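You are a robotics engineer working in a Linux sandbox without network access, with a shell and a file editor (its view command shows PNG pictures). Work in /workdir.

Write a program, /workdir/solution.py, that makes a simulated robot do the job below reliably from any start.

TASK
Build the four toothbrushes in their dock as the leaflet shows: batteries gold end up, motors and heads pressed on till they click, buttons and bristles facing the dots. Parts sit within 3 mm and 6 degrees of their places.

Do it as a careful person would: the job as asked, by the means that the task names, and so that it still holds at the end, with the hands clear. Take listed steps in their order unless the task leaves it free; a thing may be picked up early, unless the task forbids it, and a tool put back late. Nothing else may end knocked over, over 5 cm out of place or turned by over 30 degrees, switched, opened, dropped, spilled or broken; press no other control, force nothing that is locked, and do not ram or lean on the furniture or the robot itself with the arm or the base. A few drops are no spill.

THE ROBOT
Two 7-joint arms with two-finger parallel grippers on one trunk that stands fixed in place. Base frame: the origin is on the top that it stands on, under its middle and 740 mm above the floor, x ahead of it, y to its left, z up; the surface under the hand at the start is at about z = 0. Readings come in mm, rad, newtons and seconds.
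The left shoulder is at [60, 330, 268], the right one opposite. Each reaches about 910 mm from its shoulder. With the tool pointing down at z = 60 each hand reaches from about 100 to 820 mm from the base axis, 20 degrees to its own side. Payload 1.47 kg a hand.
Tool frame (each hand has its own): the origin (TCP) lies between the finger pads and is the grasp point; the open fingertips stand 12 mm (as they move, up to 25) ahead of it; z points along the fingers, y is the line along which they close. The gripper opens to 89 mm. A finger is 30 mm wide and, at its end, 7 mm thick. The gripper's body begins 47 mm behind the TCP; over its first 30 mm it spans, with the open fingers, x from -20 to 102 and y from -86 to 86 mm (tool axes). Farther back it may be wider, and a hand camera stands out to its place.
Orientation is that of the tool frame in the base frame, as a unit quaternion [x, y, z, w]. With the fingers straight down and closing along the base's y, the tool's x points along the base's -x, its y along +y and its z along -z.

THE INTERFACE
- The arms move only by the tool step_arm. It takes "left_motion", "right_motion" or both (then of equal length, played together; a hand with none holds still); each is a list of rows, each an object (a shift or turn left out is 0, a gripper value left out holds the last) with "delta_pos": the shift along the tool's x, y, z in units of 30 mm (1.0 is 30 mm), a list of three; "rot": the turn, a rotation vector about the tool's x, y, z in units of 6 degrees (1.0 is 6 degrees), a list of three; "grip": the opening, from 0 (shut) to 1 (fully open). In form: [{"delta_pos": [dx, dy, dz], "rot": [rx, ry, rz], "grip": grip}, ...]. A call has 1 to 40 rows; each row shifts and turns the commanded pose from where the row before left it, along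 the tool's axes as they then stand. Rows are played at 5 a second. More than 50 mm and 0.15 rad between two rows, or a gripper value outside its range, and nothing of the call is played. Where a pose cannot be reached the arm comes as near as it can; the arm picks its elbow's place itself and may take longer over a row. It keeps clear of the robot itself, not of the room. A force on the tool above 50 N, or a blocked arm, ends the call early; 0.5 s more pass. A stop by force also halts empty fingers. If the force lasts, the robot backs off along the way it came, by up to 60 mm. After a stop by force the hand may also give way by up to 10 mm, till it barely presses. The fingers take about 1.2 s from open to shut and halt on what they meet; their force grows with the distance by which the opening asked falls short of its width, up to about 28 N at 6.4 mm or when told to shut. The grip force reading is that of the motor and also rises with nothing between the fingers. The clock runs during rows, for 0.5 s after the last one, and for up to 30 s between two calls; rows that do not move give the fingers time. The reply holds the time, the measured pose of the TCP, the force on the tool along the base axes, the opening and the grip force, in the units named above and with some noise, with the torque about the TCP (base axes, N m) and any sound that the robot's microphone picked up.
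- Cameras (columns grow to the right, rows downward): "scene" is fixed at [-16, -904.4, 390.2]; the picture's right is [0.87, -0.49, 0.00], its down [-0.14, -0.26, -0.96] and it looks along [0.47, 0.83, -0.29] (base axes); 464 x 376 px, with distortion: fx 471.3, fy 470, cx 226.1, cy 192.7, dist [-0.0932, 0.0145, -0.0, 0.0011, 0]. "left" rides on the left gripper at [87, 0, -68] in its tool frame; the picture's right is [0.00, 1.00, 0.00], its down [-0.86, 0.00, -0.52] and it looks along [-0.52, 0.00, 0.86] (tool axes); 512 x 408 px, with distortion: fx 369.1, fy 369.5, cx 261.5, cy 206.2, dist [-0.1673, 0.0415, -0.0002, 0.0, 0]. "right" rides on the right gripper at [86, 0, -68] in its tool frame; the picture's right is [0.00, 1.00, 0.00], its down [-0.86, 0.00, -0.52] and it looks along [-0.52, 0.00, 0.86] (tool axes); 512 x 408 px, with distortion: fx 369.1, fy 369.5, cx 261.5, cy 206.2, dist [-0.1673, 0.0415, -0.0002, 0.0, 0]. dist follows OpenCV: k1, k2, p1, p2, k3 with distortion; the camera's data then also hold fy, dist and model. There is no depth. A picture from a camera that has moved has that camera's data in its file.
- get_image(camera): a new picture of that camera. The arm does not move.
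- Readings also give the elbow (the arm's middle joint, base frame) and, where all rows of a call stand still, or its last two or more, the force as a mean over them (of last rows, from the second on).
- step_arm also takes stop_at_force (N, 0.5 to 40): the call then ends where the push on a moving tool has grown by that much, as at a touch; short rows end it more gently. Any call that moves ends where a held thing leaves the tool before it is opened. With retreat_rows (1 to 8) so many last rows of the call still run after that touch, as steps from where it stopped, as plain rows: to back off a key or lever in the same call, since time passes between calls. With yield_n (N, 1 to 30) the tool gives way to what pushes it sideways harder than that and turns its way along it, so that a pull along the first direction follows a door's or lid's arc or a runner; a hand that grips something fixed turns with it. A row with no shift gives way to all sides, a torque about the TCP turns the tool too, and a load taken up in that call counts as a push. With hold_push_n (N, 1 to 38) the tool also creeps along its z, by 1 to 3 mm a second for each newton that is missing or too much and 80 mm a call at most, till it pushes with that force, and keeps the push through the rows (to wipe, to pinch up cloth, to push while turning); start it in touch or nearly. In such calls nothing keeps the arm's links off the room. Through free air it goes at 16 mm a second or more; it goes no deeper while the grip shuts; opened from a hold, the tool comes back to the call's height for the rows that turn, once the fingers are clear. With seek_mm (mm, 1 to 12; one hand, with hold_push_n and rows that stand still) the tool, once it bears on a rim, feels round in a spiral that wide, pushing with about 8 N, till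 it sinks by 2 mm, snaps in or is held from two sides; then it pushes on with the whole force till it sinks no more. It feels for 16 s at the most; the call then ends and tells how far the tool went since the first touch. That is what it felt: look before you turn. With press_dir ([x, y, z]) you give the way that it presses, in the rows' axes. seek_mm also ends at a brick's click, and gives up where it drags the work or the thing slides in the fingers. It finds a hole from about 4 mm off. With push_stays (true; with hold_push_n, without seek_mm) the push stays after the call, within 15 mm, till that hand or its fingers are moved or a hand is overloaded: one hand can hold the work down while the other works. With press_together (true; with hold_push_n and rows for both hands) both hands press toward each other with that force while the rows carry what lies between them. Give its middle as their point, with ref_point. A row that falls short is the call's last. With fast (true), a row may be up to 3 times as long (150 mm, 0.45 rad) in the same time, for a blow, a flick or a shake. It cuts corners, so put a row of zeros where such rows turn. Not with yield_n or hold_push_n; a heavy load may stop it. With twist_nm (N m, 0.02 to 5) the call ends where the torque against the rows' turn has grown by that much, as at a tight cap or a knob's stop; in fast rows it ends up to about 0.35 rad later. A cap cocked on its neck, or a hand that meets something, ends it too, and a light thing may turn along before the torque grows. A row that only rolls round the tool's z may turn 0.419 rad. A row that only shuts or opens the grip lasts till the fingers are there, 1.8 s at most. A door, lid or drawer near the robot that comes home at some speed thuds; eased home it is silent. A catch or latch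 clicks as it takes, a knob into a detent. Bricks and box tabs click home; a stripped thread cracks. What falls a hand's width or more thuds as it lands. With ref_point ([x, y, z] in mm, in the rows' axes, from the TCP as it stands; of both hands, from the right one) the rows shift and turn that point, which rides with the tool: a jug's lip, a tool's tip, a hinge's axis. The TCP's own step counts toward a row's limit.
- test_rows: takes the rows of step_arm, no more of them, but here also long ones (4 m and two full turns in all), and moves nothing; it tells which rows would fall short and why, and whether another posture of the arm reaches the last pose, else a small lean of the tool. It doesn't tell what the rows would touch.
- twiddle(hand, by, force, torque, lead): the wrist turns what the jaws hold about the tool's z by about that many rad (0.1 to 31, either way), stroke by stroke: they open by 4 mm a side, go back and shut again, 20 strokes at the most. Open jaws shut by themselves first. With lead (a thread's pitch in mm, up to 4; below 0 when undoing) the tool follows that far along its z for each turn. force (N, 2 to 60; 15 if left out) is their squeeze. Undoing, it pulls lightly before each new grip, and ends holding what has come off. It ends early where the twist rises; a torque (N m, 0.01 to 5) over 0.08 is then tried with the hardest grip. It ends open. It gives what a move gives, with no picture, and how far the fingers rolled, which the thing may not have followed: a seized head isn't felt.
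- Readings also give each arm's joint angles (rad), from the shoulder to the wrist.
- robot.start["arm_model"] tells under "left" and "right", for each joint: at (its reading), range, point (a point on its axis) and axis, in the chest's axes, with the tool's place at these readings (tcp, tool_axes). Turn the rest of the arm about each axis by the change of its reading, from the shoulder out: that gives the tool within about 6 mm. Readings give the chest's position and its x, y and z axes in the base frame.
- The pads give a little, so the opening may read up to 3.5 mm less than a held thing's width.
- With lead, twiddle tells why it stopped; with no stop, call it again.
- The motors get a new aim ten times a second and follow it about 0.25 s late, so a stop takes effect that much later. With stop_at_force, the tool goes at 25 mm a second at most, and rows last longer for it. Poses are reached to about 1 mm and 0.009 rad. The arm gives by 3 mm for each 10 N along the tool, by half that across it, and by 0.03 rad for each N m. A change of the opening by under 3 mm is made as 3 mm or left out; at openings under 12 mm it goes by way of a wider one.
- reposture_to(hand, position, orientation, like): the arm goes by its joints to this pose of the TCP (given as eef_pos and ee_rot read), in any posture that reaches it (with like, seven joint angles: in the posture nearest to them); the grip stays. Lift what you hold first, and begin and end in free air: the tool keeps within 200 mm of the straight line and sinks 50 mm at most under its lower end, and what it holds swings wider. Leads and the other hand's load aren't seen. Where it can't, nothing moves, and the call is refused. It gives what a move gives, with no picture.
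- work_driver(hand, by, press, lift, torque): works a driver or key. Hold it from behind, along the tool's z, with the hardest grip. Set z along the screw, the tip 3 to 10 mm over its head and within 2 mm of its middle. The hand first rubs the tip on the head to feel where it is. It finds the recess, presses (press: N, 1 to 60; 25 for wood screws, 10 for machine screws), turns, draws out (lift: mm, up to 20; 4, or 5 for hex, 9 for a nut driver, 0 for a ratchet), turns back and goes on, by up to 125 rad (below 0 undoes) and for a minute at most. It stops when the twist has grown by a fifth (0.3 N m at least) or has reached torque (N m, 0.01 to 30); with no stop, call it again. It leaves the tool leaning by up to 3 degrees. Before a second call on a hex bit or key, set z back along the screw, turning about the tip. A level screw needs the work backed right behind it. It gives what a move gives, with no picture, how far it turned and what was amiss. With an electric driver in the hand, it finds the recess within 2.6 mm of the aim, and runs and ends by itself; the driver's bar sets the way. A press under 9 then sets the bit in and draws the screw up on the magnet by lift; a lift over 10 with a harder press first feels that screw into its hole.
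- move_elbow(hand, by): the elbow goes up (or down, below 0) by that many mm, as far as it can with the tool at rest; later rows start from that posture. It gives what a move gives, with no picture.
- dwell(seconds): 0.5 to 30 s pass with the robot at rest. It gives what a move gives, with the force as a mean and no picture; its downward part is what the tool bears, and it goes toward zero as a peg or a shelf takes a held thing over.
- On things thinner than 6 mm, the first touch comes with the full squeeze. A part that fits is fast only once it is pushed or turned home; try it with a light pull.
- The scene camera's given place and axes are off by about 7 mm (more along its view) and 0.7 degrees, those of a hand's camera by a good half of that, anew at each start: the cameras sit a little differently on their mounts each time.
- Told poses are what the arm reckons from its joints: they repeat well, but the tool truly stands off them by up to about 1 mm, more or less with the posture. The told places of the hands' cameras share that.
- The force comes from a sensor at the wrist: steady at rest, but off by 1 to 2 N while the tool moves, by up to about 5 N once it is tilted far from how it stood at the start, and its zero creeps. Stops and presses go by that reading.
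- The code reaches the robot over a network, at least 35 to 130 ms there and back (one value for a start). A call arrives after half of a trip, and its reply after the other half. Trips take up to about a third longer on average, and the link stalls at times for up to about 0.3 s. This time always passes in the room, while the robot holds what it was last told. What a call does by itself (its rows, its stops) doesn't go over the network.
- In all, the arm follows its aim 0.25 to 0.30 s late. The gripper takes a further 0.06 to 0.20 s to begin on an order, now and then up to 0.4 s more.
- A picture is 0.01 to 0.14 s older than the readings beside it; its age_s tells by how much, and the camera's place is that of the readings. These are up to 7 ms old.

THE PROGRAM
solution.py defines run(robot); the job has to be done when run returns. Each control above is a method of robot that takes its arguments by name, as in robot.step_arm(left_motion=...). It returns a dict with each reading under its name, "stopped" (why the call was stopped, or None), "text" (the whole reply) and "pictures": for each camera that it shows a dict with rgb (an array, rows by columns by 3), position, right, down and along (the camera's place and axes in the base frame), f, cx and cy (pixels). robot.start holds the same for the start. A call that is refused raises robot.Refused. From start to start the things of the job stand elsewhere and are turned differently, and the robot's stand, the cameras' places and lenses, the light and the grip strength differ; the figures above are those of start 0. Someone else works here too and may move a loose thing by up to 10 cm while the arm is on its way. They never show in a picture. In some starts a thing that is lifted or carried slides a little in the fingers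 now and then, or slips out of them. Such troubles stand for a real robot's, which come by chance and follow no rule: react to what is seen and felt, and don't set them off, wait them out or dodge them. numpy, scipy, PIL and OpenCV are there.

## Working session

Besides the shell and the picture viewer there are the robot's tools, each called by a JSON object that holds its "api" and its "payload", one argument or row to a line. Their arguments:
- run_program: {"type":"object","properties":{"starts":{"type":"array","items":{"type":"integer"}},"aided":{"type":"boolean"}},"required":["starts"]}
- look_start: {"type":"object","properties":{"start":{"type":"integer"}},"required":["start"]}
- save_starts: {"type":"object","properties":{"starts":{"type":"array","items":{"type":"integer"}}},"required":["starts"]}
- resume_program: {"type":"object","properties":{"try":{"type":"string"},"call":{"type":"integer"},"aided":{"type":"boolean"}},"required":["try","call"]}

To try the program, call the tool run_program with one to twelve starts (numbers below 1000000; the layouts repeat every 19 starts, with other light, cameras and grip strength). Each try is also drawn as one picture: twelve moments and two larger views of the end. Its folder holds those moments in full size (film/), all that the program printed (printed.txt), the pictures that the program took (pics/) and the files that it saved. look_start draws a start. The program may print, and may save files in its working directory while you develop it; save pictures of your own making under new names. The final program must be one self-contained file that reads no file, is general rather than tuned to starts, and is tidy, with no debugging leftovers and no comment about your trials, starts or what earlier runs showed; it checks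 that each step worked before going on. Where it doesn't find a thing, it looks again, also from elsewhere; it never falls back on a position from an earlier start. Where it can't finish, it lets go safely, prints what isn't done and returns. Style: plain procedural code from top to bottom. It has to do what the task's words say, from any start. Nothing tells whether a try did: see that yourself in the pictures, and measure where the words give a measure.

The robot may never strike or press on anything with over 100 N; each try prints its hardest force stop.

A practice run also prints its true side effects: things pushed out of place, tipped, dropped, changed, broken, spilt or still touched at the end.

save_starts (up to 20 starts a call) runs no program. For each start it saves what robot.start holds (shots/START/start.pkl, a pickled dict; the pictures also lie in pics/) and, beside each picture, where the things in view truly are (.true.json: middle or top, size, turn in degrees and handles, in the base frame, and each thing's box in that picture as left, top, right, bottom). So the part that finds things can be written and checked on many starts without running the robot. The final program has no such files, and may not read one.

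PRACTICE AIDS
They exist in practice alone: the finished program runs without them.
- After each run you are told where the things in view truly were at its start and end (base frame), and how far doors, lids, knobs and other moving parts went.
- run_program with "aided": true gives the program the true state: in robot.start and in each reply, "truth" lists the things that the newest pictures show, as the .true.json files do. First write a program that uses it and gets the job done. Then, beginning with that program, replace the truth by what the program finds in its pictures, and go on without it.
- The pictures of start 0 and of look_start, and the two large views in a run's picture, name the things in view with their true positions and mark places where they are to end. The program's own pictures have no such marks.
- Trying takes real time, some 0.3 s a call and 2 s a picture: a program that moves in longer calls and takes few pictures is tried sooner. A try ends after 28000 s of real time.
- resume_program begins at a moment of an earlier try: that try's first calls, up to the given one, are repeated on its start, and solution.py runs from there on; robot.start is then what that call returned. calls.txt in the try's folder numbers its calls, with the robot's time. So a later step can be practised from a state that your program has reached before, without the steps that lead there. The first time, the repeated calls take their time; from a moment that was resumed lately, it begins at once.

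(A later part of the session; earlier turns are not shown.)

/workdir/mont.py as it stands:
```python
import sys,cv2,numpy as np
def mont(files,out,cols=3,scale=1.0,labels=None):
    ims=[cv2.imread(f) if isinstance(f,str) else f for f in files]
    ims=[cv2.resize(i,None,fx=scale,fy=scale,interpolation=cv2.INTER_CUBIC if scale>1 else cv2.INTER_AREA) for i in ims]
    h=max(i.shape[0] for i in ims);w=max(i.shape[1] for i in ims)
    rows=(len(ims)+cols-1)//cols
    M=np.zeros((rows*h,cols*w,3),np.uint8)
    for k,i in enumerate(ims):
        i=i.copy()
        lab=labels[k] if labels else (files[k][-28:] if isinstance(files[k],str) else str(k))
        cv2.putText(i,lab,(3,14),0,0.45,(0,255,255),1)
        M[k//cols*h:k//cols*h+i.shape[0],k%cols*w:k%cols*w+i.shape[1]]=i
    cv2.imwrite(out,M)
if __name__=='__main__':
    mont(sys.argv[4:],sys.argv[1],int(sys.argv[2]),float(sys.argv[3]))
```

{"api": "run_program", "payload": {
  "starts": [19,20,21,22,23,24,25,26,27,28],
  "aided": true
}}

```text
start 19: the program ran to its end; ended at 68 s after 51 calls; force stops 0; side effects: none; picture: runs/007_start19/film.png
truly, at the start (base frame, mm): blue brush handle middle [473.0, 361.0, 51.0], turned 11.0 degrees; toothbrush battery middle [276.0, 158.0, 37.0], turned -45.0 degrees; yellow name ring middle [234.0, -310.0, 17.0], turned 172.0 degrees; pink brush handle middle [509.0, -49.0, 51.0], turned 148.0 degrees; toothbrush battery middle [313.0, 249.0, 37.0], turned -119.0 degrees; green name ring middle [305.0, -305.0, 17.0], turned 94.0 degrees; orange brush handle middle [368.0, 240.0, 51.0], turned 146.0 degrees; toothbrush battery middle [317.0, 284.0, 37.0], turned -90.0 degrees; teal brush handle middle [353.0, 321.0, 51.0], turned -176.0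 degrees; toothbrush battery middle [245.0, 164.0, 37.0], turned 81.0 degrees; red name ring middle [235.0, -234.0, 17.0], turned 25.0 degrees; blue brush motor middle [483.0, -279.0, 25.0], turned 50.0 degrees; blue brush head middle [360.0, -344.0, 50.0], turned -90.0 degrees; pink brush motor middle [434.0, -418.0, 25.0], turned 159.0 degrees; pink brush head middle [360.0, -220.0, 50.0], turned -90.0 degrees; orange brush motor middle [459.0, -131.0, 25.0], turned -133.0 degrees
truly, at the end (base frame, mm): blue brush handle middle [473.0, 361.0, 51.0], turned 11.0 degrees; toothbrush battery middle [276.0, 158.0, 37.0], turned -45.0 degrees; yellow name ring middle [234.0, -310.0, 17.0], turned 172.0 degrees; pink brush handle middle [509.0, -49.0, 51.0], turned 148.0 degrees; toothbrush battery middle [313.0, 249.0, 37.0], turned -119.0 degrees; green name ring middle [305.0, -305.0, 17.0], turned 94.0 degrees; orange brush handle middle [368.0, 240.0, 51.0], turned 146.0 degrees; toothbrush battery middle [317.0, 284.0, 37.0], turned -90.0 degrees; purple name ring middle [211.0, -157.0, 17.0], turned 160.0 degrees; teal brush handle middle [353.0, 321.0, 51.0], turned -176.0 degrees; toothbrush battery middle [245.0, 164.0, 37.0], turned 81.0 degrees; red name ring middle [235.0, -234.0, 17.0], turned 25.0 degrees; blue brush motor middle [483.0, -279.0, 25.0], turned 50.0 degrees; blue brush head middle [360.0, -344.0, 50.0], turned -90.0 degrees; pink brush motor middle [434.0, -418.0, 25.0], turned 159.0 degrees; pink brush head middle [360.0, -220.0, 50.0], turned -90.0 degrees

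start 20: the program ran to its end; ended at 71 s after 49 calls; force stops 0; side effects: none; picture: runs/007_start20/film.png
truly, at the start (base frame, mm): blue brush handle middle [368.0, 361.0, 51.0], turned -169.0 degrees; toothbrush battery middle [317.0, 260.0, 37.0], turned -90.0 degrees; yellow name ring middle [195.0, -278.0, 5.0], turned -80.0 degrees; pink brush handle middle [550.0, 102.0, 35.0], turned -64.0 degrees; toothbrush battery middle [264.0, 259.0, 37.0], turned -121.0 degrees; green name ring middle [211.0, -196.0, 17.0], turned -75.0 degrees; orange brush handle middle [494.0, 399.0, 51.0], turned -174.0 degrees; toothbrush battery middle [305.0, 417.0, 37.0], turned 103.0 degrees; purple name ring middle [223.0, -144.0, 17.0], turned 101.0 degrees; teal brush handle middle [344.0, 303.0, 51.0], turned -40.0 degrees; toothbrush battery middle [311.0, 497.0, 25.0], turned -165.0 degrees; red name ring middle [242.0, -30.0, 17.0], turned 103.0 degrees; blue brush motor middle [513.0, -90.0, 24.0], turned -166.0 degrees; blue brush head middle [360.0, -244.0, 50.0], turned -90.0 degrees; pink brush motor middle [394.0, -311.0, 24.0], turned 136.0 degrees; pink brush head middle [360.0, -120.0, 50.0], turned -90.0 degrees
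truly, at the end (base frame, mm): blue brush handle middle [368.0, 361.0, 51.0], turned -169.0 degrees; toothbrush battery middle [317.0, 260.0, 37.0], turned -90.0 degrees; yellow name ring middle [195.0, -278.0, 5.0], turned -80.0 degrees; pink brush handle middle [550.0, 102.0, 35.0], turned -64.0 degrees; toothbrush battery middle [264.0, 259.0, 37.0], turned -121.0 degrees; green name ring middle [211.0, -196.0, 17.0], turned -75.0 degrees; orange brush handle middle [494.0, 399.0, 51.0], turned -174.0 degrees; toothbrush battery middle [305.0, 417.0, 37.0], turned 103.0 degrees; purple name ring middle [223.0, -144.0, 17.0], turned 101.0 degrees; teal brush handle middle [344.0, 303.0, 51.0], turned -40.0 degrees; toothbrush battery middle [311.0, 497.0, 25.0], turned -165.0 degrees; red name ring middle [242.0, -30.0, 17.0], turned 103.0 degrees; blue brush motor middle [513.0, -90.0, 24.0], turned -166.0 degrees; blue brush head middle [360.0, -244.0, 50.0], turned -90.0 degrees; pink brush motor middle [394.0, -311.0, 24.0], turned 136.0 degrees; pink brush head middle [360.0, -120.0, 50.0], turned -90.0 degrees

start 21: the program ran to its end; ended at 76 s after 51 calls; force stops 0; side effects: none; picture: runs/007_start21/film.png
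truly, at the start (base frame, mm): blue brush handle middle [404.0, 281.0, 51.0], turned 5.0 degrees; toothbrush battery middle [169.0, 136.0, 37.0], turned -137.0 degrees; yellow name ring middle [272.0, -470.0, 17.0], turned 178.0 degrees; pink brush handle middle [405.0, -1.0, 51.0], turned 85.0 degrees; toothbrush battery middle [259.0, 136.0, 37.0], turned -107.0 degrees; green name ring middle [191.0, -370.0, 17.0], turned 95.0 degrees; orange brush handle middle [320.0, 186.0, 51.0], turned 114.0 degrees; toothbrush battery middle [216.0, 111.0, 37.0], turned -13.0 degrees; purple name ring middle [197.0, -222.0, 17.0], turned 86.0 degrees; teal brush handle middle [343.0, 262.0, 51.0], turned -60.0 degrees; toothbrush battery middle [254.0, 321.0, 37.0], turned -15.0 degrees; red name ring middle [186.0, -171.0, 17.0], turned -20.0 degrees; blue brush motor middle [439.0, -283.0, 24.0], turned 130.0 degrees; blue brush head middle [310.0, -394.0, 50.0], turned -90.0 degrees; pink brush motor middle [420.0, -577.0, 13.0], turned 61.0 degrees; pink brush head middle [310.0, -270.0, 50.0], turned -90.0 degrees
truly, at the end (base frame, mm): blue brush handle middle [404.0, 281.0, 51.0], turned 5.0 degrees; toothbrush battery middle [169.0, 136.0, 37.0], turned -137.0 degrees; yellow name ring middle [272.0, -470.0, 17.0], turned 178.0 degrees; pink brush handle middle [405.0, -1.0, 51.0], turned 85.0 degrees; toothbrush battery middle [259.0, 136.0, 37.0], turned -107.0 degrees; green name ring middle [191.0, -370.0, 17.0], turned 95.0 degrees; orange brush handle middle [320.0, 186.0, 51.0], turned 114.0 degrees; toothbrush battery middle [216.0, 111.0, 37.0], turned -13.0 degrees; purple name ring middle [197.0, -222.0, 17.0], turned 86.0 degrees; teal brush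 handle middle [343.0, 262.0, 51.0], turned -60.0 degrees; toothbrush battery middle [254.0, 321.0, 37.0], turned -15.0 degrees; red name ring middle [186.0, -171.0, 17.0], turned -20.0 degrees; blue brush motor middle [439.0, -283.0, 24.0], turned 130.0 degrees; blue brush head middle [310.0, -394.0, 50.0], turned -90.0 degrees; pink brush motor middle [420.0, -577.0, 13.0], turned 61.0 degrees; pink brush head middle [310.0, -270.0, 50.0], turned -90.0 degrees

start 22: the program ran to its end; ended at 65 s after 51 calls; force stops 0; side effects: none; picture: runs/007_start22/film.png
truly, at the start (base frame, mm): blue brush handle middle [451.0, 418.0, 51.0], turned -165.0 degrees; toothbrush battery middle [199.0, 210.0, 25.0], turned -94.0 degrees; yellow name ring middle [239.0, -322.0, 17.0], turned -178.0 degrees; pink brush handle middle [410.0, 34.0, 51.0], turned 1.0 degrees; toothbrush battery middle [308.0, 423.0, 37.0], turned 75.0 degrees; green name ring middle [327.0, -384.0, 17.0], turned -4.0 degrees; orange brush handle middle [497.0, 286.0, 51.0], turned 178.0 degrees; toothbrush battery middle [309.0, 362.0, 37.0], turned 97.0 degrees; purple name ring middle [314.0, -224.0, 17.0], turned 77.0 degrees; teal brush handle middle [353.0, 310.0, 51.0], turned 167.0 degrees; toothbrush battery middle [303.0, 231.0, 37.0], turned 62.0 degrees; red name ring middle [236.0, -100.0, 17.0], turned -54.0 degrees; blue brush motor middle [452.0, -124.0, 25.0], turned -177.0 degrees; blue brush head middle [360.0, -294.0, 50.0], turned -90.0 degrees; pink brush motor middle [466.0, -265.0, 25.0], turned 118.0 degrees; pink brush head middle [360.0, -170.0, 50.0], turned -90.0 degrees
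truly, at the end (base frame, mm): blue brush handle middle [451.0, 418.0, 51.0], turned -165.0 degrees; toothbrush battery middle [199.0, 210.0, 25.0], turned -94.0 degrees; yellow name ring middle [239.0, -322.0, 17.0], turned -178.0 degrees; pink brush handle middle [410.0, 34.0, 51.0], turned 1.0 degrees; toothbrush battery middle [308.0, 423.0, 37.0], turned 75.0 degrees; green name ring middle [327.0, -384.0, 17.0], turned -4.0 degrees; orange brush handle middle [497.0, 286.0, 51.0], turned 178.0 degrees; toothbrush battery middle [309.0, 362.0, 37.0], turned 97.0 degrees; purple name ring middle [314.0, -224.0, 17.0], turned 77.0 degrees; teal brush handle middle [353.0, 310.0, 51.0], turned 167.0 degrees; toothbrush battery middle [303.0, 231.0, 37.0], turned 62.0 degrees; red name ring middle [236.0, -100.0, 17.0], turned -54.0 degrees; blue brush motor middle [452.0, -124.0, 25.0], turned -177.0 degrees; blue brush head middle [360.0, -294.0, 50.0], turned -90.0 degrees; pink brush motor middle [466.0, -265.0, 25.0], turned 118.0 degrees; pink brush head middle [360.0, -170.0, 50.0], turned -90.0 degrees

start 23: the program ran to its end; ended at 72 s after 47 calls; force stops 0; side effects: none; picture: runs/007_start23/film.png
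truly, at the start (base frame, mm): blue brush handle middle [402.0, 222.0, 51.0], turned -141.0 degrees; toothbrush battery middle [234.0, 71.0, 37.0], turned -40.0 degrees; yellow name ring middle [247.0, -542.0, 17.0], turned -80.0 degrees; pink brush handle middle [478.0, 55.0, 51.0], turned -11.0 degrees; toothbrush battery middle [317.0, 122.0, 37.0], turned -90.0 degrees; green name ring middle [313.0, -405.0, 17.0], turned 75.0 degrees; orange brush handle middle [352.0, 64.0, 51.0], turned 165.0 degrees; toothbrush battery middle [279.0, 54.0, 37.0], turned 44.0 degrees; purple name ring middle [234.0, -346.0, 17.0], turned 123.0 degrees; teal brush handle middle [502.0, 248.0, 51.0], turned 69.0 degrees; toothbrush battery middle [317.0, 246.0, 37.0], turned -90.0 degrees; red name ring middle [306.0, -280.0, 17.0], turned -100.0 degrees; blue brush motor middle [480.0, -272.0, 24.0], turned -131.0 degrees; blue brush head middle [360.0, -444.0, 50.0], turned -90.0 degrees; pink brush motor middle [463.0, -566.0, 16.0], turned -15.0 degrees; pink brush head middle [360.0, -320.0, 50.0], turned -90.0 degrees
truly, at the end (base frame, mm): blue brush handle middle [402.0, 222.0, 51.0], turned -141.0 degrees; toothbrush battery middle [234.0, 71.0, 37.0], turned -40.0 degrees; yellow name ring middle [247.0, -542.0, 17.0], turned -80.0 degrees; pink brush handle middle [478.0, 55.0, 51.0], turned -11.0 degrees; toothbrush battery middle [317.0, 122.0, 37.0], turned -90.0 degrees; green name ring middle [313.0, -405.0, 17.0], turned 75.0 degrees; orange brush handle middle [352.0, 64.0, 51.0], turned 165.0 degrees; toothbrush battery middle [279.0, 54.0, 37.0], turned 44.0 degrees; purple name ring middle [234.0, -346.0, 17.0], turned 123.0 degrees; teal brush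 handle middle [502.0, 248.0, 51.0], turned 69.0 degrees; toothbrush battery middle [317.0, 246.0, 37.0], turned -90.0 degrees; red name ring middle [306.0, -280.0, 17.0], turned -100.0 degrees; blue brush motor middle [480.0, -272.0, 24.0], turned -131.0 degrees; blue brush head middle [360.0, -444.0, 50.0], turned -90.0 degrees; pink brush motor middle [463.0, -566.0, 16.0], turned -15.0 degrees; pink brush head middle [360.0, -320.0, 50.0], turned -90.0 degrees

start 24: the program ran to its end; ended at 87 s after 51 calls; force stops 0; side effects: none; picture: runs/007_start24/film.png
truly, at the start (base frame, mm): blue brush handle middle [336.0, 349.0, 51.0], turned -144.0 degrees; toothbrush battery middle [191.0, -66.0, 37.0], turned -88.0 degrees; pink brush handle middle [412.0, 28.0, 51.0], turned 6.0 degrees; toothbrush battery middle [203.0, 226.0, 37.0], turned -171.0 degrees; green name ring middle [273.0, -350.0, 17.0], turned 96.0 degrees; orange brush handle middle [508.0, 307.0, 12.0], turned -107.0 degrees; toothbrush battery middle [263.0, 250.0, 37.0], turned 114.0 degrees; purple name ring middle [148.0, -106.0, 10.0], turned -92.0 degrees; teal brush handle middle [326.0, 432.0, 51.0], turned -26.0 degrees; toothbrush battery middle [267.0, 396.0, 37.0], turned -90.0 degrees; red name ring middle [184.0, -148.0, 17.0], turned -18.0 degrees; blue brush motor middle [444.0, -52.0, 24.0], turned 169.0 degrees; blue brush head middle [310.0, -294.0, 50.0], turned -90.0 degrees; pink brush motor middle [353.0, -287.0, 24.0], turned -166.0 degrees; pink brush head middle [310.0, -170.0, 50.0], turned -90.0 degrees; orange brush motor middle [391.0, -133.0, 24.0], turned 104.0 degrees
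truly, at the end (base frame, mm): blue brush handle middle [336.0, 349.0, 51.0], turned -144.0 degrees; toothbrush battery middle [191.0, -66.0, 37.0], turned -88.0 degrees; pink brush handle middle [412.0, 28.0, 51.0], turned 6.0 degrees; toothbrush battery middle [203.0, 226.0, 37.0], turned -171.0 degrees; green name ring middle [273.0, -350.0, 17.0], turned 96.0 degrees; orange brush handle middle [508.0, 307.0, 12.0], turned -107.0 degrees; toothbrush battery middle [263.0, 250.0, 37.0], turned 114.0 degrees; purple name ring middle [148.0, -106.0, 10.0], turned -92.0 degrees; teal brush handle middle [326.0, 432.0, 51.0], turned -26.0 degrees; toothbrush battery middle [267.0, 396.0, 37.0], turned -90.0 degrees; red name ring middle [184.0, -148.0, 17.0], turned -18.0 degrees; blue brush motor middle [444.0, -52.0, 24.0], turned 169.0 degrees; blue brush head middle [310.0, -294.0, 50.0], turned -90.0 degrees; pink brush motor middle [353.0, -287.0, 24.0], turned -166.0 degrees; pink brush head middle [310.0, -170.0, 50.0], turned -90.0 degrees; orange brush motor middle [391.0, -133.0, 24.0], turned 104.0 degrees

start 25: the program ran to its end; ended at 66 s after 51 calls; force stops 0; side effects: none; picture: runs/007_start25/film.png
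truly, at the start (base frame, mm): blue brush handle middle [449.0, 267.0, 51.0], turned 80.0 degrees; toothbrush battery middle [178.0, 221.0, 7.0], turned -91.0 degrees; yellow name ring middle [305.0, -325.0, 17.0], turned 123.0 degrees; pink brush handle middle [442.0, 53.0, 51.0], turned -111.0 degrees; toothbrush battery middle [292.0, 230.0, 37.0], turned -96.0 degrees; green name ring middle [322.0, -392.0, 17.0], turned -101.0 degrees; orange brush handle middle [347.0, 396.0, 51.0], turned -142.0 degrees; toothbrush battery middle [317.0, 334.0, 37.0], turned -90.0 degrees; teal brush handle middle [516.0, 355.0, 51.0], turned 107.0 degrees; toothbrush battery middle [305.0, 367.0, 37.0], turned -24.0 degrees; red name ring middle [184.0, -106.0, 5.0], turned 44.0 degrees; blue brush motor middle [460.0, -63.0, 25.0], turned -161.0 degrees; blue brush head middle [360.0, -294.0, 50.0], turned -90.0 degrees; pink brush motor middle [407.0, -246.0, 25.0], turned 174.0 degrees; pink brush head middle [360.0, -170.0, 50.0], turned -90.0 degrees; orange brush motor middle [547.0, -145.0, 12.0], turned -2.0 degrees
truly, at the end (base frame, mm): blue brush handle middle [449.0, 267.0, 51.0], turned 80.0 degrees; toothbrush battery middle [178.0, 221.0, 7.0], turned -91.0 degrees; yellow name ring middle [305.0, -325.0, 17.0], turned 123.0 degrees; pink brush handle middle [442.0, 53.0, 51.0], turned -111.0 degrees; toothbrush battery middle [292.0, 230.0, 37.0], turned -96.0 degrees; green name ring middle [322.0, -392.0, 17.0], turned -101.0 degrees; orange brush handle middle [347.0, 396.0, 51.0], turned -142.0 degrees; toothbrush battery middle [317.0, 334.0, 37.0], turned -90.0 degrees; teal brush handle middle [516.0, 355.0, 51.0], turned 107.0 degrees;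 toothbrush battery middle [305.0, 367.0, 37.0], turned -24.0 degrees; red name ring middle [184.0, -106.0, 5.0], turned 44.0 degrees; blue brush motor middle [460.0, -63.0, 25.0], turned -161.0 degrees; blue brush head middle [360.0, -294.0, 50.0], turned -90.0 degrees; pink brush motor middle [407.0, -246.0, 25.0], turned 174.0 degrees; pink brush head middle [360.0, -170.0, 50.0], turned -90.0 degrees; orange brush motor middle [547.0, -145.0, 12.0], turned -2.0 degrees

start 26: the program ran to its end; ended at 62 s after 51 calls; force stops 0; side effects: none; picture: runs/007_start26/film.png
truly, at the start (base frame, mm): blue brush handle middle [512.0, 201.0, 51.0], turned -12.0 degrees; yellow name ring middle [242.0, -449.0, 17.0], turned -163.0 degrees; pink brush handle middle [391.0, 182.0, 51.0], turned -59.0 degrees; toothbrush battery middle [317.0, 222.0, 37.0], turned -90.0 degrees; green name ring middle [193.0, -439.0, 5.0], turned 1.0 degrees; orange brush handle middle [350.0, 275.0, 51.0], turned 127.0 degrees; purple name ring middle [258.0, -246.0, 17.0], turned -147.0 degrees; teal brush handle middle [360.0, 225.0, 51.0], turned 89.0 degrees; toothbrush battery middle [278.0, 164.0, 37.0], turned 44.0 degrees; red name ring middle [215.0, -287.0, 17.0], turned 134.0 degrees; blue brush motor middle [468.0, -133.0, 25.0], turned -48.0 degrees; blue brush head middle [360.0, -344.0, 50.0], turned -90.0 degrees; pink brush motor middle [457.0, -540.0, 12.0], turned -76.0 degrees; pink brush head middle [360.0, -220.0, 50.0], turned -90.0 degrees; orange brush motor middle [500.0, -223.0, 25.0], turned 29.0 degrees; orange brush head middle [360.0, -406.0, 50.0], turned -90.0 degrees
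truly, at the end (base frame, mm): blue brush handle middle [512.0, 201.0, 51.0], turned -12.0 degrees; toothbrush battery middle [232.0, 149.0, 37.0], turned -66.0 degrees; yellow name ring middle [242.0, -449.0, 17.0], turned -163.0 degrees; pink brush handle middle [391.0, 182.0, 51.0], turned -59.0 degrees; toothbrush battery middle [317.0, 222.0, 37.0], turned -90.0 degrees; green name ring middle [193.0, -439.0, 5.0], turned 1.0 degrees; orange brush handle middle [350.0, 275.0, 51.0], turned 127.0 degrees; toothbrush battery middle [197.0, 164.0, 25.0], turned 109.0 degrees; purple name ring middle [258.0, -246.0, 17.0], turned -147.0 degrees; teal brush handle middle [360.0, 225.0, 51.0], turned 89.0 degrees; toothbrush battery middle [278.0, 164.0, 37.0], turned 44.0 degrees; red name ring middle [215.0, -287.0, 17.0], turned 134.0 degrees; blue brush motor middle [468.0, -133.0, 25.0], turned -48.0 degrees; blue brush head middle [360.0, -344.0, 50.0], turned -90.0 degrees; pink brush motor middle [457.0, -540.0, 12.0], turned -76.0 degrees; pink brush head middle [360.0, -220.0, 50.0], turned -90.0 degrees

start 27: the program ran to its end; ended at 62 s after 51 calls; force stops 0; side effects: none; picture: runs/007_start27/film.png
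truly, at the start (base frame, mm): blue brush handle middle [345.0, 382.0, 51.0], turned -7.0 degrees; toothbrush battery middle [179.0, 185.0, 7.0], turned 90.0 degrees; yellow name ring middle [224.0, -362.0, 17.0], turned -142.0 degrees; pink brush handle middle [497.0, -32.0, 51.0], turned 138.0 degrees; toothbrush battery middle [237.0, 182.0, 37.0], turned -146.0 degrees; green name ring middle [266.0, -320.0, 17.0], turned -100.0 degrees; orange brush handle middle [472.0, 344.0, 51.0], turned 146.0 degrees; toothbrush battery middle [297.0, 165.0, 37.0], turned -103.0 degrees; purple name ring middle [200.0, -151.0, 10.0], turned -90.0 degrees; teal brush handle middle [559.0, 244.0, 12.0], turned -98.0 degrees; toothbrush battery middle [317.0, 346.0, 37.0], turned -90.0 degrees; red name ring middle [158.0, -113.0, 5.0], turned 172.0 degrees; blue brush motor middle [496.0, -228.0, 24.0], turned -169.0 degrees; blue brush head middle [360.0, -344.0, 50.0], turned -90.0 degrees; pink brush motor middle [407.0, -281.0, 24.0], turned 64.0 degrees; pink brush head middle [360.0, -220.0, 50.0], turned -90.0 degrees
truly, at the end (base frame, mm): blue brush handle middle [345.0, 382.0, 51.0], turned -7.0 degrees; toothbrush battery middle [179.0, 185.0, 7.0], turned 90.0 degrees; yellow name ring middle [224.0, -362.0, 17.0], turned -142.0 degrees; pink brush handle middle [497.0, -32.0, 51.0], turned 138.0 degrees; toothbrush battery middle [237.0, 182.0, 37.0], turned -146.0 degrees; green name ring middle [266.0, -320.0, 17.0], turned -100.0 degrees; orange brush handle middle [472.0, 344.0, 51.0], turned 146.0 degrees; toothbrush battery middle [297.0, 165.0, 37.0], turned -103.0 degrees; purple name ring middle [200.0, -151.0, 10.0], turned -90.0 degrees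; teal brush handle middle [559.0, 244.0, 12.0], turned -98.0 degrees; toothbrush battery middle [317.0, 346.0, 37.0], turned -90.0 degrees; red name ring middle [158.0, -113.0, 5.0], turned 172.0 degrees; blue brush motor middle [496.0, -228.0, 24.0], turned -169.0 degrees; blue brush head middle [360.0, -344.0, 50.0], turned -90.0 degrees; pink brush motor middle [407.0, -281.0, 24.0], turned 64.0 degrees; pink brush head middle [360.0, -220.0, 50.0], turned -90.0 degrees

start 28: the program ran to its end; ended at 65 s after 51 calls; force stops 0; side effects: none; picture: runs/007_start28/film.png
truly, at the start (base frame, mm): blue brush handle middle [392.0, 198.0, 51.0], turned 116.0 degrees; toothbrush battery middle [264.0, 187.0, 37.0], turned 174.0 degrees; yellow name ring middle [308.0, -410.0, 17.0], turned 44.0 degrees; pink brush handle middle [400.0, 99.0, 51.0], turned 39.0 degrees; toothbrush battery middle [317.0, 222.0, 37.0], turned -90.0 degrees; green name ring middle [212.0, -362.0, 17.0], turned 129.0 degrees; orange brush handle middle [343.0, 369.0, 51.0], turned -33.0 degrees; toothbrush battery middle [227.0, 172.0, 37.0], turned -150.0 degrees; purple name ring middle [227.0, -201.0, 17.0], turned -55.0 degrees; teal brush handle middle [448.0, 441.0, 12.0], turned 4.0 degrees; toothbrush battery middle [264.0, 155.0, 37.0], turned 70.0 degrees; red name ring middle [291.0, -461.0, 5.0], turned 106.0 degrees; blue brush motor middle [482.0, -276.0, 25.0], turned 160.0 degrees; blue brush head middle [360.0, -344.0, 50.0], turned -90.0 degrees; pink brush motor middle [403.0, -485.0, 12.0], turned -84.0 degrees; pink brush head middle [360.0, -220.0, 50.0], turned -90.0 degrees
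truly, at the end (base frame, mm): blue brush handle middle [392.0, 198.0, 51.0], turned 116.0 degrees; toothbrush battery middle [264.0, 187.0, 37.0], turned 174.0 degrees; yellow name ring middle [308.0, -410.0, 17.0], turned 44.0 degrees; pink brush handle middle [400.0, 99.0, 51.0], turned 39.0 degrees; toothbrush battery middle [317.0, 222.0, 37.0], turned -90.0 degrees; green name ring middle [212.0, -362.0, 17.0], turned 129.0 degrees; orange brush handle middle [343.0, 369.0, 51.0], turned -33.0 degrees; toothbrush battery middle [227.0, 172.0, 37.0], turned -150.0 degrees; purple name ring middle [227.0, -201.0, 17.0], turned -55.0 degrees; teal brush handle middle [448.0, 441.0, 12.0], turned 4.0 degrees; toothbrush battery middle [264.0, 155.0, 37.0], turned 70.0 degrees; red name ring middle [291.0, -461.0, 5.0], turned 106.0 degrees; blue brush motor middle [482.0, -276.0, 25.0], turned 160.0 degrees; blue brush head middle [360.0, -344.0, 50.0], turned -90.0 degrees; pink brush motor middle [403.0, -485.0, 12.0], turned -84.0 degrees; pink brush head middle [360.0, -220.0, 50.0], turned -90.0 degrees
```

{"api": "run_program", "payload": {
  "starts": [29,30,31,32,33,34,35,36,37],
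  "aided": true
}}

```text
start 29: the program ran to its end; ended at 80 s after 51 calls; force stops 0; side effects: none; picture: runs/008_start29/film.png
truly, at the start (base frame, mm): blue brush handle middle [458.0, 249.0, 51.0], turned 89.0 degrees; toothbrush battery middle [254.0, 94.0, 37.0], turned 150.0 degrees; yellow name ring middle [227.0, -412.0, 17.0], turned 170.0 degrees; pink brush handle middle [501.0, 86.0, 35.0], turned 40.0 degrees; toothbrush battery middle [266.0, 132.0, 37.0], turned -139.0 degrees; orange brush handle middle [289.0, 191.0, 51.0], turned 135.0 degrees; toothbrush battery middle [190.0, 98.0, 37.0], turned -74.0 degrees; purple name ring middle [40.0, -157.0, 5.0], turned -26.0 degrees; teal brush handle middle [330.0, 327.0, 51.0], turned -169.0 degrees; toothbrush battery middle [184.0, 136.0, 37.0], turned -64.0 degrees; red name ring middle [221.0, -527.0, 5.0], turned 112.0 degrees; blue brush motor middle [466.0, -182.0, 25.0], turned -53.0 degrees; blue brush head middle [310.0, -394.0, 50.0], turned -90.0 degrees; pink brush motor middle [367.0, -422.0, 25.0], turned -90.0 degrees; pink brush head middle [310.0, -270.0, 50.0], turned -90.0 degrees; orange brush motor middle [407.0, -226.0, 25.0], turned 140.0 degrees
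truly, at the end (base frame, mm): blue brush handle middle [458.0, 249.0, 51.0], turned 89.0 degrees; toothbrush battery middle [254.0, 94.0, 37.0], turned 150.0 degrees; yellow name ring middle [227.0, -412.0, 17.0], turned 170.0 degrees; pink brush handle middle [501.0, 86.0, 35.0], turned 40.0 degrees; toothbrush battery middle [266.0, 132.0, 37.0], turned -139.0 degrees; orange brush handle middle [289.0, 191.0, 51.0], turned 135.0 degrees; toothbrush battery middle [190.0, 98.0, 37.0], turned -74.0 degrees; purple name ring middle [40.0, -157.0, 5.0], turned -26.0 degrees; teal brush handle middle [330.0, 327.0, 51.0], turned -169.0 degrees; toothbrush battery middle [184.0, 136.0, 37.0], turned -64.0 degrees; red name ring middle [221.0, -527.0, 5.0], turned 112.0 degrees; blue brush motor middle [466.0, -182.0, 25.0], turned -53.0 degrees; blue brush head middle [310.0, -394.0, 50.0], turned -90.0 degrees; pink brush motor middle [367.0, -422.0, 25.0], turned -90.0 degrees; pink brush head middle [310.0, -270.0, 50.0], turned -90.0 degrees; orange brush motor middle [407.0, -226.0, 25.0], turned 140.0 degrees

start 30: the program ran to its end; ended at 91 s after 51 calls; force stops 0; side effects: none; picture: runs/008_start30/film.png
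truly, at the start (base frame, mm): blue brush handle middle [297.0, 124.0, 51.0], turned 64.0 degrees; toothbrush battery middle [205.0, 177.0, 37.0], turned -164.0 degrees; yellow name ring middle [276.0, -298.0, 17.0], turned -92.0 degrees; pink brush handle middle [446.0, 133.0, 51.0], turned -40.0 degrees; toothbrush battery middle [258.0, 256.0, 37.0], turned -67.0 degrees; green name ring middle [190.0, -313.0, 17.0], turned 173.0 degrees; orange brush handle middle [449.0, 249.0, 51.0], turned -87.0 degrees; toothbrush battery middle [162.0, 151.0, 37.0], turned 2.0 degrees; purple name ring middle [201.0, -152.0, 17.0], turned 174.0 degrees; teal brush handle middle [299.0, 212.0, 51.0], turned 180.0 degrees; toothbrush battery middle [267.0, 346.0, 37.0], turned -90.0 degrees; blue brush motor middle [423.0, -257.0, 25.0], turned 109.0 degrees; blue brush head middle [310.0, -344.0, 50.0], turned -90.0 degrees; pink brush motor middle [359.0, -335.0, 25.0], turned 22.0 degrees; pink brush head middle [310.0, -220.0, 50.0], turned -90.0 degrees; orange brush motor middle [399.0, -181.0, 25.0], turned -10.0 degrees
truly, at the end (base frame, mm): blue brush handle middle [297.0, 124.0, 51.0], turned 64.0 degrees; toothbrush battery middle [205.0, 177.0, 37.0], turned -164.0 degrees; yellow name ring middle [276.0, -298.0, 17.0], turned -92.0 degrees; pink brush handle middle [446.0, 133.0, 51.0], turned -40.0 degrees; toothbrush battery middle [258.0, 256.0, 37.0], turned -67.0 degrees; green name ring middle [190.0, -313.0, 17.0], turned 173.0 degrees; orange brush handle middle [449.0, 249.0, 51.0], turned -87.0 degrees; toothbrush battery middle [162.0, 151.0, 37.0], turned 2.0 degrees; purple name ring middle [201.0, -152.0, 17.0], turned 174.0 degrees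; teal brush handle middle [299.0, 212.0, 51.0], turned 180.0 degrees; toothbrush battery middle [267.0, 346.0, 37.0], turned -90.0 degrees; red name ring middle [77.0, -106.0, 5.0], turned -143.0 degrees; blue brush motor middle [423.0, -257.0, 25.0], turned 109.0 degrees; blue brush head middle [310.0, -344.0, 50.0], turned -90.0 degrees; pink brush motor middle [359.0, -335.0, 25.0], turned 22.0 degrees; pink brush head middle [310.0, -220.0, 50.0], turned -90.0 degrees

start 31: the program ran to its end; ended at 73 s after 49 calls; force stops 0; side effects: none; picture: runs/008_start31/film.png
truly, at the start (base frame, mm): blue brush handle middle [475.0, 300.0, 51.0], turned -169.0 degrees; toothbrush battery middle [289.0, 278.0, 37.0], turned 102.0 degrees; pink brush handle middle [362.0, 242.0, 51.0], turned -94.0 degrees; toothbrush battery middle [210.0, 281.0, 37.0], turned -134.0 degrees; green name ring middle [143.0, -236.0, 5.0], turned -52.0 degrees; orange brush handle middle [469.0, 350.0, 51.0], turned 36.0 degrees; toothbrush battery middle [313.0, 407.0, 37.0], turned -113.0 degrees; purple name ring middle [306.0, -159.0, 17.0], turned 125.0 degrees; teal brush handle middle [325.0, 485.0, 51.0], turned 71.0 degrees; toothbrush battery middle [236.0, 248.0, 37.0], turned -31.0 degrees; blue brush motor middle [484.0, -162.0, 25.0], turned -12.0 degrees; blue brush head middle [360.0, -244.0, 50.0], turned -90.0 degrees; pink brush motor middle [402.0, -267.0, 25.0], turned 110.0 degrees; pink brush head middle [360.0, -120.0, 50.0], turned -90.0 degrees; orange brush motor middle [491.0, 2.0, 25.0], turned -121.0 degrees; orange brush head middle [360.0, -306.0, 50.0], turned -90.0 degrees
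truly, at the end (base frame, mm): blue brush handle middle [475.0, 300.0, 51.0], turned -169.0 degrees; toothbrush battery middle [289.0, 278.0, 37.0], turned 102.0 degrees; pink brush handle middle [362.0, 242.0, 51.0], turned -94.0 degrees; toothbrush battery middle [210.0, 281.0, 37.0], turned -134.0 degrees; green name ring middle [143.0, -236.0, 5.0], turned -52.0 degrees; orange brush handle middle [469.0, 350.0, 51.0], turned 36.0 degrees; toothbrush battery middle [313.0, 407.0, 37.0], turned -113.0 degrees; teal brush handle middle [325.0, 485.0, 51.0], turned 71.0 degrees; toothbrush battery middle [236.0, 248.0, 37.0], turned -31.0 degrees; blue brush motor middle [484.0, -162.0, 25.0], turned -12.0 degrees; blue brush head middle [360.0, -244.0, 50.0], turned -90.0 degrees; pink brush motor middle [402.0, -267.0, 25.0], turned 110.0 degrees; pink brush head middle [360.0, -120.0, 50.0], turned -90.0 degrees; orange brush motor middle [491.0, 2.0, 25.0], turned -121.0 degrees; orange brush head middle [360.0, -306.0, 50.0], turned -90.0 degrees; teal brush motor middle [489.0, -240.0, 25.0], turned 173.0 degrees

start 32: the program ran to its end; ended at 68 s after 47 calls; force stops 0; side effects: none; picture: runs/008_start32/film.png
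truly, at the start (base frame, mm): blue brush handle middle [413.0, 262.0, 51.0], turned -162.0 degrees; toothbrush battery middle [230.0, -235.0, 37.0], turned -175.0 degrees; pink brush handle middle [428.0, -140.0, 51.0], turned -12.0 degrees; toothbrush battery middle [317.0, 122.0, 37.0], turned -90.0 degrees; green name ring middle [318.0, -501.0, 17.0], turned 27.0 degrees; orange brush handle middle [492.0, 191.0, 51.0], turned -10.0 degrees; toothbrush battery middle [271.0, 63.0, 37.0], turned -107.0 degrees; teal brush handle middle [365.0, 212.0, 51.0], turned 54.0 degrees; toothbrush battery middle [317.0, 246.0, 37.0], turned -90.0 degrees; red name ring middle [252.0, -342.0, 17.0], turned -2.0 degrees; blue brush motor middle [500.0, -261.0, 25.0], turned -154.0 degrees; blue brush head middle [360.0, -444.0, 50.0], turned -90.0 degrees; pink brush motor middle [425.0, -396.0, 25.0], turned -153.0 degrees; pink brush head middle [360.0, -320.0, 50.0], turned -90.0 degrees; orange brush motor middle [537.0, -311.0, 12.0], turned 0.0 degrees; orange brush head middle [360.0, -506.0, 50.0], turned -90.0 degrees
truly, at the end (base frame, mm): blue brush handle middle [413.0, 262.0, 51.0], turned -162.0 degrees; toothbrush battery middle [230.0, -235.0, 37.0], turned -175.0 degrees; yellow name ring middle [213.0, -443.0, 17.0], turned -10.0 degrees; pink brush handle middle [428.0, -140.0, 51.0], turned -12.0 degrees; toothbrush battery middle [317.0, 122.0, 37.0], turned -90.0 degrees; green name ring middle [318.0, -501.0, 17.0], turned 27.0 degrees; orange brush handle middle [492.0, 191.0, 51.0], turned -10.0 degrees; toothbrush battery middle [271.0, 63.0, 37.0], turned -107.0 degrees; purple name ring middle [196.0, -316.0, 5.0], turned -12.0 degrees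; teal brush handle middle [365.0, 212.0, 51.0], turned 54.0 degrees; toothbrush battery middle [317.0, 246.0, 37.0], turned -90.0 degrees; red name ring middle [252.0, -342.0, 17.0], turned -2.0 degrees; blue brush motor middle [500.0, -261.0, 25.0], turned -154.0 degrees; blue brush head middle [360.0, -444.0, 50.0], turned -90.0 degrees; pink brush motor middle [425.0, -396.0, 25.0], turned -153.0 degrees; pink brush head middle [360.0, -320.0, 50.0], turned -90.0 degrees

start 33: the program ran to its end; ended at 64 s after 51 calls; force stops 0; side effects: none; picture: runs/008_start33/film.png
truly, at the start (base frame, mm): blue brush handle middle [447.0, 335.0, 51.0], turned 23.0 degrees; toothbrush battery middle [234.0, 149.0, 37.0], turned 178.0 degrees; yellow name ring middle [284.0, -361.0, 17.0], turned 83.0 degrees; pink brush handle middle [488.0, 117.0, 51.0], turned -13.0 degrees; toothbrush battery middle [317.0, 222.0, 37.0], turned -90.0 degrees; green name ring middle [324.0, -404.0, 17.0], turned 2.0 degrees; orange brush handle middle [498.0, 352.0, 51.0], turned 167.0 degrees; toothbrush battery middle [317.0, 284.0, 37.0], turned -90.0 degrees; purple name ring middle [200.0, -194.0, 10.0], turned -179.0 degrees; teal brush handle middle [386.0, 275.0, 51.0], turned -144.0 degrees; toothbrush battery middle [279.0, 143.0, 37.0], turned 39.0 degrees; red name ring middle [194.0, -123.0, 10.0], turned -106.0 degrees; blue brush motor middle [490.0, -303.0, 24.0], turned -139.0 degrees; blue brush head middle [360.0, -344.0, 50.0], turned -90.0 degrees; pink brush motor middle [418.0, -398.0, 24.0], turned 101.0 degrees; pink brush head middle [360.0, -220.0, 50.0], turned -90.0 degrees
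truly, at the end (base frame, mm): blue brush handle middle [447.0, 335.0, 51.0], turned 23.0 degrees; toothbrush battery middle [234.0, 149.0, 37.0], turned 178.0 degrees; yellow name ring middle [284.0, -361.0, 17.0], turned 83.0 degrees; pink brush handle middle [488.0, 117.0, 51.0], turned -13.0 degrees; toothbrush battery middle [317.0, 222.0, 37.0], turned -90.0 degrees; green name ring middle [324.0, -404.0, 17.0], turned 2.0 degrees; orange brush handle middle [498.0, 352.0, 51.0], turned 167.0 degrees; toothbrush battery middle [317.0, 284.0, 37.0], turned -90.0 degrees; purple name ring middle [200.0, -194.0, 10.0], turned -179.0 degrees; teal brush handle middle [386.0, 275.0, 51.0], turned -144.0 degrees; toothbrush battery middle [279.0, 143.0, 37.0], turned 39.0 degrees; red name ring middle [194.0, -123.0, 10.0], turned -106.0 degrees; blue brush motor middle [490.0, -303.0, 24.0], turned -139.0 degrees; blue brush head middle [360.0, -344.0, 50.0], turned -90.0 degrees; pink brush motor middle [418.0, -398.0, 24.0], turned 101.0 degrees; pink brush head middle [360.0, -220.0, 50.0], turned -90.0 degrees

start 34: the program ran to its end; ended at 66 s after 51 calls; force stops 0; side effects: none; picture: runs/008_start34/film.png
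truly, at the start (base frame, mm): blue brush handle middle [455.0, 315.0, 51.0], turned -139.0 degrees; toothbrush battery middle [261.0, 177.0, 37.0], turned 157.0 degrees; yellow name ring middle [194.0, -337.0, 5.0], turned -176.0 degrees; pink brush handle middle [494.0, -24.0, 51.0], turned -18.0 degrees; toothbrush battery middle [291.0, 143.0, 37.0], turned 141.0 degrees; green name ring middle [102.0, -421.0, 5.0], turned -5.0 degrees; orange brush handle middle [426.0, 215.0, 51.0], turned -129.0 degrees; purple name ring middle [157.0, -145.0, 5.0], turned -153.0 degrees; teal brush handle middle [362.0, 265.0, 51.0], turned 87.0 degrees; toothbrush battery middle [311.0, 386.0, 37.0], turned -132.0 degrees; red name ring middle [233.0, -160.0, 17.0], turned 169.0 degrees; blue brush motor middle [573.0, -232.0, 12.0], turned -155.0 degrees; blue brush head middle [360.0, -344.0, 50.0], turned -90.0 degrees; pink brush motor middle [459.0, -428.0, 25.0], turned 93.0 degrees; pink brush head middle [360.0, -220.0, 50.0], turned -90.0 degrees; orange brush motor middle [499.0, -99.0, 25.0], turned 127.0 degrees
truly, at the end (base frame, mm): blue brush handle middle [455.0, 315.0, 51.0], turned -139.0 degrees; toothbrush battery middle [261.0, 177.0, 37.0], turned 157.0 degrees; yellow name ring middle [194.0, -337.0, 5.0], turned -176.0 degrees; pink brush handle middle [494.0, -24.0, 51.0], turned -18.0 degrees; toothbrush battery middle [291.0, 143.0, 37.0], turned 141.0 degrees; green name ring middle [102.0, -421.0, 5.0], turned -5.0 degrees; orange brush handle middle [426.0, 215.0, 51.0], turned -129.0 degrees; toothbrush battery middle [175.0, 175.0, 7.0], turned -91.0 degrees; purple name ring middle [157.0, -145.0, 5.0], turned -153.0 degrees;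 teal brush handle middle [362.0, 265.0, 51.0], turned 87.0 degrees; toothbrush battery middle [311.0, 386.0, 37.0], turned -132.0 degrees; red name ring middle [233.0, -160.0, 17.0], turned 169.0 degrees; blue brush motor middle [573.0, -232.0, 12.0], turned -155.0 degrees; blue brush head middle [360.0, -344.0, 50.0], turned -90.0 degrees; pink brush motor middle [459.0, -428.0, 25.0], turned 93.0 degrees; pink brush head middle [360.0, -220.0, 50.0], turned -90.0 degrees

start 35: the program ran to its end; ended at 63 s after 51 calls; force stops 0; side effects: none; picture: runs/008_start35/film.png
truly, at the start (base frame, mm): blue brush handle middle [326.0, 177.0, 51.0], turned 64.0 degrees; toothbrush battery middle [182.0, 203.0, 25.0], turned 157.0 degrees; yellow name ring middle [197.0, -308.0, 10.0], turned -76.0 degrees; pink brush handle middle [494.0, 103.0, 51.0], turned -154.0 degrees; toothbrush battery middle [225.0, 241.0, 37.0], turned -67.0 degrees; green name ring middle [264.0, -388.0, 17.0], turned -112.0 degrees; orange brush handle middle [509.0, 411.0, 51.0], turned -175.0 degrees; toothbrush battery middle [274.0, 219.0, 37.0], turned -150.0 degrees; purple name ring middle [85.0, -139.0, 5.0], turned 114.0 degrees; teal brush handle middle [381.0, 365.0, 51.0], turned 71.0 degrees; toothbrush battery middle [317.0, 396.0, 37.0], turned -90.0 degrees; red name ring middle [245.0, -196.0, 17.0], turned -126.0 degrees; blue brush motor middle [534.0, -236.0, 12.0], turned -4.0 degrees; blue brush head middle [360.0, -294.0, 50.0], turned -90.0 degrees; pink brush motor middle [453.0, -304.0, 25.0], turned -112.0 degrees; pink brush head middle [360.0, -170.0, 50.0], turned -90.0 degrees
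truly, at the end (base frame, mm): blue brush handle middle [326.0, 177.0, 51.0], turned 64.0 degrees; toothbrush battery middle [182.0, 203.0, 25.0], turned 157.0 degrees; yellow name ring middle [197.0, -308.0, 10.0], turned -76.0 degrees; pink brush handle middle [494.0, 103.0, 51.0], turned -154.0 degrees; toothbrush battery middle [225.0, 241.0, 37.0], turned -67.0 degrees; green name ring middle [264.0, -388.0, 17.0], turned -112.0 degrees; orange brush handle middle [509.0, 411.0, 51.0], turned -175.0 degrees; toothbrush battery middle [274.0, 219.0, 37.0], turned -150.0 degrees; purple name ring middle [85.0, -139.0, 5.0], turned 114.0 degrees; teal brush handle middle [381.0, 365.0, 51.0], turned 71.0 degrees; toothbrush battery middle [317.0, 396.0, 37.0], turned -90.0 degrees; red name ring middle [245.0, -196.0, 17.0], turned -126.0 degrees; blue brush motor middle [534.0, -236.0, 12.0], turned -4.0 degrees; blue brush head middle [360.0, -294.0, 50.0], turned -90.0 degrees; pink brush motor middle [453.0, -304.0, 25.0], turned -112.0 degrees; pink brush head middle [360.0, -170.0, 50.0], turned -90.0 degrees

start 36: the program ran to its end; ended at 67 s after 51 calls; force stops 0; side effects: none; picture: runs/008_start36/film.png
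truly, at the start (base frame, mm): blue brush handle middle [371.0, 229.0, 51.0], turned 141.0 degrees; yellow name ring middle [250.0, -322.0, 17.0], turned 127.0 degrees; pink brush handle middle [495.0, 118.0, 51.0], turned 60.0 degrees; toothbrush battery middle [298.0, 160.0, 37.0], turned 143.0 degrees; green name ring middle [212.0, -420.0, 17.0], turned -90.0 degrees; orange brush handle middle [500.0, 227.0, 51.0], turned 141.0 degrees; toothbrush battery middle [317.0, 284.0, 37.0], turned -90.0 degrees; purple name ring middle [230.0, -279.0, 17.0], turned -172.0 degrees; teal brush handle middle [435.0, 378.0, 51.0], turned 128.0 degrees; toothbrush battery middle [245.0, 185.0, 37.0], turned 96.0 degrees; red name ring middle [249.0, -103.0, 17.0], turned 144.0 degrees; blue brush motor middle [459.0, -157.0, 24.0], turned 87.0 degrees; blue brush head middle [360.0, -344.0, 50.0], turned -90.0 degrees; pink brush motor middle [408.0, -437.0, 24.0], turned 28.0 degrees; pink brush head middle [360.0, -220.0, 50.0], turned -90.0 degrees; orange brush motor middle [470.0, -93.0, 24.0], turned 101.0 degrees
truly, at the end (base frame, mm): blue brush handle middle [371.0, 229.0, 51.0], turned 141.0 degrees; toothbrush battery middle [175.0, -97.0, 7.0], turned 90.0 degrees; yellow name ring middle [250.0, -322.0, 17.0], turned 127.0 degrees; pink brush handle middle [495.0, 118.0, 51.0], turned 60.0 degrees; toothbrush battery middle [298.0, 160.0, 37.0], turned 143.0 degrees; green name ring middle [212.0, -420.0, 17.0], turned -90.0 degrees; orange brush handle middle [500.0, 227.0, 51.0], turned 141.0 degrees; toothbrush battery middle [317.0, 284.0, 37.0], turned -90.0 degrees; purple name ring middle [230.0, -279.0, 17.0], turned -172.0 degrees; teal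 brush handle middle [435.0, 378.0, 51.0], turned 128.0 degrees; toothbrush battery middle [245.0, 185.0, 37.0], turned 96.0 degrees; red name ring middle [249.0, -103.0, 17.0], turned 144.0 degrees; blue brush motor middle [459.0, -157.0, 24.0], turned 87.0 degrees; blue brush head middle [360.0, -344.0, 50.0], turned -90.0 degrees; pink brush motor middle [408.0, -437.0, 24.0], turned 28.0 degrees; pink brush head middle [360.0, -220.0, 50.0], turned -90.0 degrees

start 37: the program ran to its end; ended at 88 s after 51 calls; force stops 0; side effects: none; picture: runs/008_start37/film.png
truly, at the start (base frame, mm): blue brush handle middle [297.0, 353.0, 51.0], turned -24.0 degrees; toothbrush battery middle [247.0, 216.0, 37.0], turned -32.0 degrees; pink brush handle middle [377.0, 44.0, 51.0], turned -73.0 degrees; toothbrush battery middle [128.0, 207.0, 7.0], turned -89.0 degrees; orange brush handle middle [388.0, 492.0, 12.0], turned 176.0 degrees; toothbrush battery middle [126.0, 257.0, 7.0], turned 88.0 degrees; purple name ring middle [258.0, -222.0, 17.0], turned -94.0 degrees; teal brush handle middle [409.0, 250.0, 51.0], turned 104.0 degrees; toothbrush battery middle [267.0, 396.0, 37.0], turned -90.0 degrees; red name ring middle [42.0, -121.0, 5.0], turned -88.0 degrees; blue brush motor middle [495.0, -213.0, 13.0], turned 15.0 degrees; blue brush head middle [310.0, -294.0, 50.0], turned -90.0 degrees; pink brush motor middle [456.0, -360.0, 24.0], turned 168.0 degrees; pink brush head middle [310.0, -170.0, 50.0], turned -90.0 degrees; orange brush motor middle [469.0, -158.0, 24.0], turned 150.0 degrees; orange brush head middle [310.0, -356.0, 50.0], turned -90.0 degrees
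truly, at the end (base frame, mm): blue brush handle middle [297.0, 353.0, 51.0], turned -24.0 degrees; toothbrush battery middle [247.0, 216.0, 37.0], turned -32.0 degrees; yellow name ring middle [259.0, -390.0, 17.0], turned -118.0 degrees; pink brush handle middle [377.0, 44.0, 51.0], turned -73.0 degrees; toothbrush battery middle [128.0, 207.0, 7.0], turned -89.0 degrees; orange brush handle middle [388.0, 492.0, 12.0], turned 176.0 degrees; toothbrush battery middle [126.0, 257.0, 7.0], turned 88.0 degrees; purple name ring middle [258.0, -222.0, 17.0], turned -94.0 degrees; teal brush handle middle [409.0, 250.0, 51.0], turned 104.0 degrees; toothbrush battery middle [267.0, 396.0, 37.0], turned -90.0 degrees; red name ring middle [42.0, -121.0, 5.0], turned -88.0 degrees; blue brush motor middle [495.0, -213.0, 13.0], turned 15.0 degrees; blue brush head middle [310.0, -294.0, 50.0], turned -90.0 degrees; pink brush motor middle [456.0, -360.0, 24.0], turned 168.0 degrees; pink brush head middle [310.0, -170.0, 50.0], turned -90.0 degrees; orange brush motor middle [469.0, -158.0, 24.0], turned 150.0 degrees
```

```bash
cd /workdir; cat > dev/mktruth.py <<'E'
import pickle,glob,json,numpy as np
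TR={}
for s in range(19,38):
    d=glob.glob(f'/workdir/runs/00[78]_start{s}')[0]
    T=[]
    L=[pickle.load(open(f,'rb'))['truth'] for f in sorted(glob.glob(d+'/*.pkl'))]+[json.load(open(f))['things'] for f in glob.glob(f'/workdir/shots/{s-19}/pics/*.true.json')]
    for l in L:
        for x in l:
            if not any(y['name']==x['name'] and np.linalg.norm(np.subtract(x['centre'],y['centre']))<6 for y in T): T.append(x)
    TR[s-19]=T
    print(s-19,len(T),[ (x['name'],x['centre'],x['size'],x['yaw']) for x in T if not any(k in x['name'] for k in('handle','battery','ring','motor','brush head','dock','board'))], [(x['name'][:12],x['centre'],x['tilt']) for x in T if 'motor' in x['name'] and x['tilt']!=90])
pickle.dump(TR,open('/workdir/dev/truth.pkl','wb'))
E
python3 dev/mktruth.py | cut -c1-330; grep -c -E "no jump|refused" runs/00[78]*/log.txt | grep -v ":0"; grep -h refused runs/00[78]*/log.txt | cut -c1-250 | head -5
python3 - <<'E'
import pickle,glob,cv2
from mont import mont
ims=[cv2.rotate(pickle.load(open(glob.glob(f'runs/00[78]_start{s}/*leaflet.pkl')[0],'rb'))['pic']['rgb'][:,:,::-1],cv2.ROTATE_180)[200:400,40:400] for s in range(19,38)]
mont(ims,'v/a.png',4,1.35)
E
```

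```text
0 18 [] []
1 18 [] []
2 16 [] []
3 16 [] []
4 16 [] [('pink brush m', [463.0, -566.0, 16.0], 85)]
5 17 [] []
6 17 [] []
7 18 [] []
8 16 [] []
9 23 [('toothbrush leaflet', [652.0, -44.0, 133.0], [420.0, 193.0, 265.0], -88.0)] []
10 19 [] []
11 17 [] []
12 20 [] []
13 18 [] []
14 17 [] []
15 20 [] []
16 17 [] []
17 17 [] []
18 20 [] [('blue brush m', [495.0, -213.0, 13.0], 89)]
runs/007_start20/log.txt:1
runs/007_start23/log.txt:2
runs/008_start31/log.txt:1
runs/008_start32/log.txt:2
```

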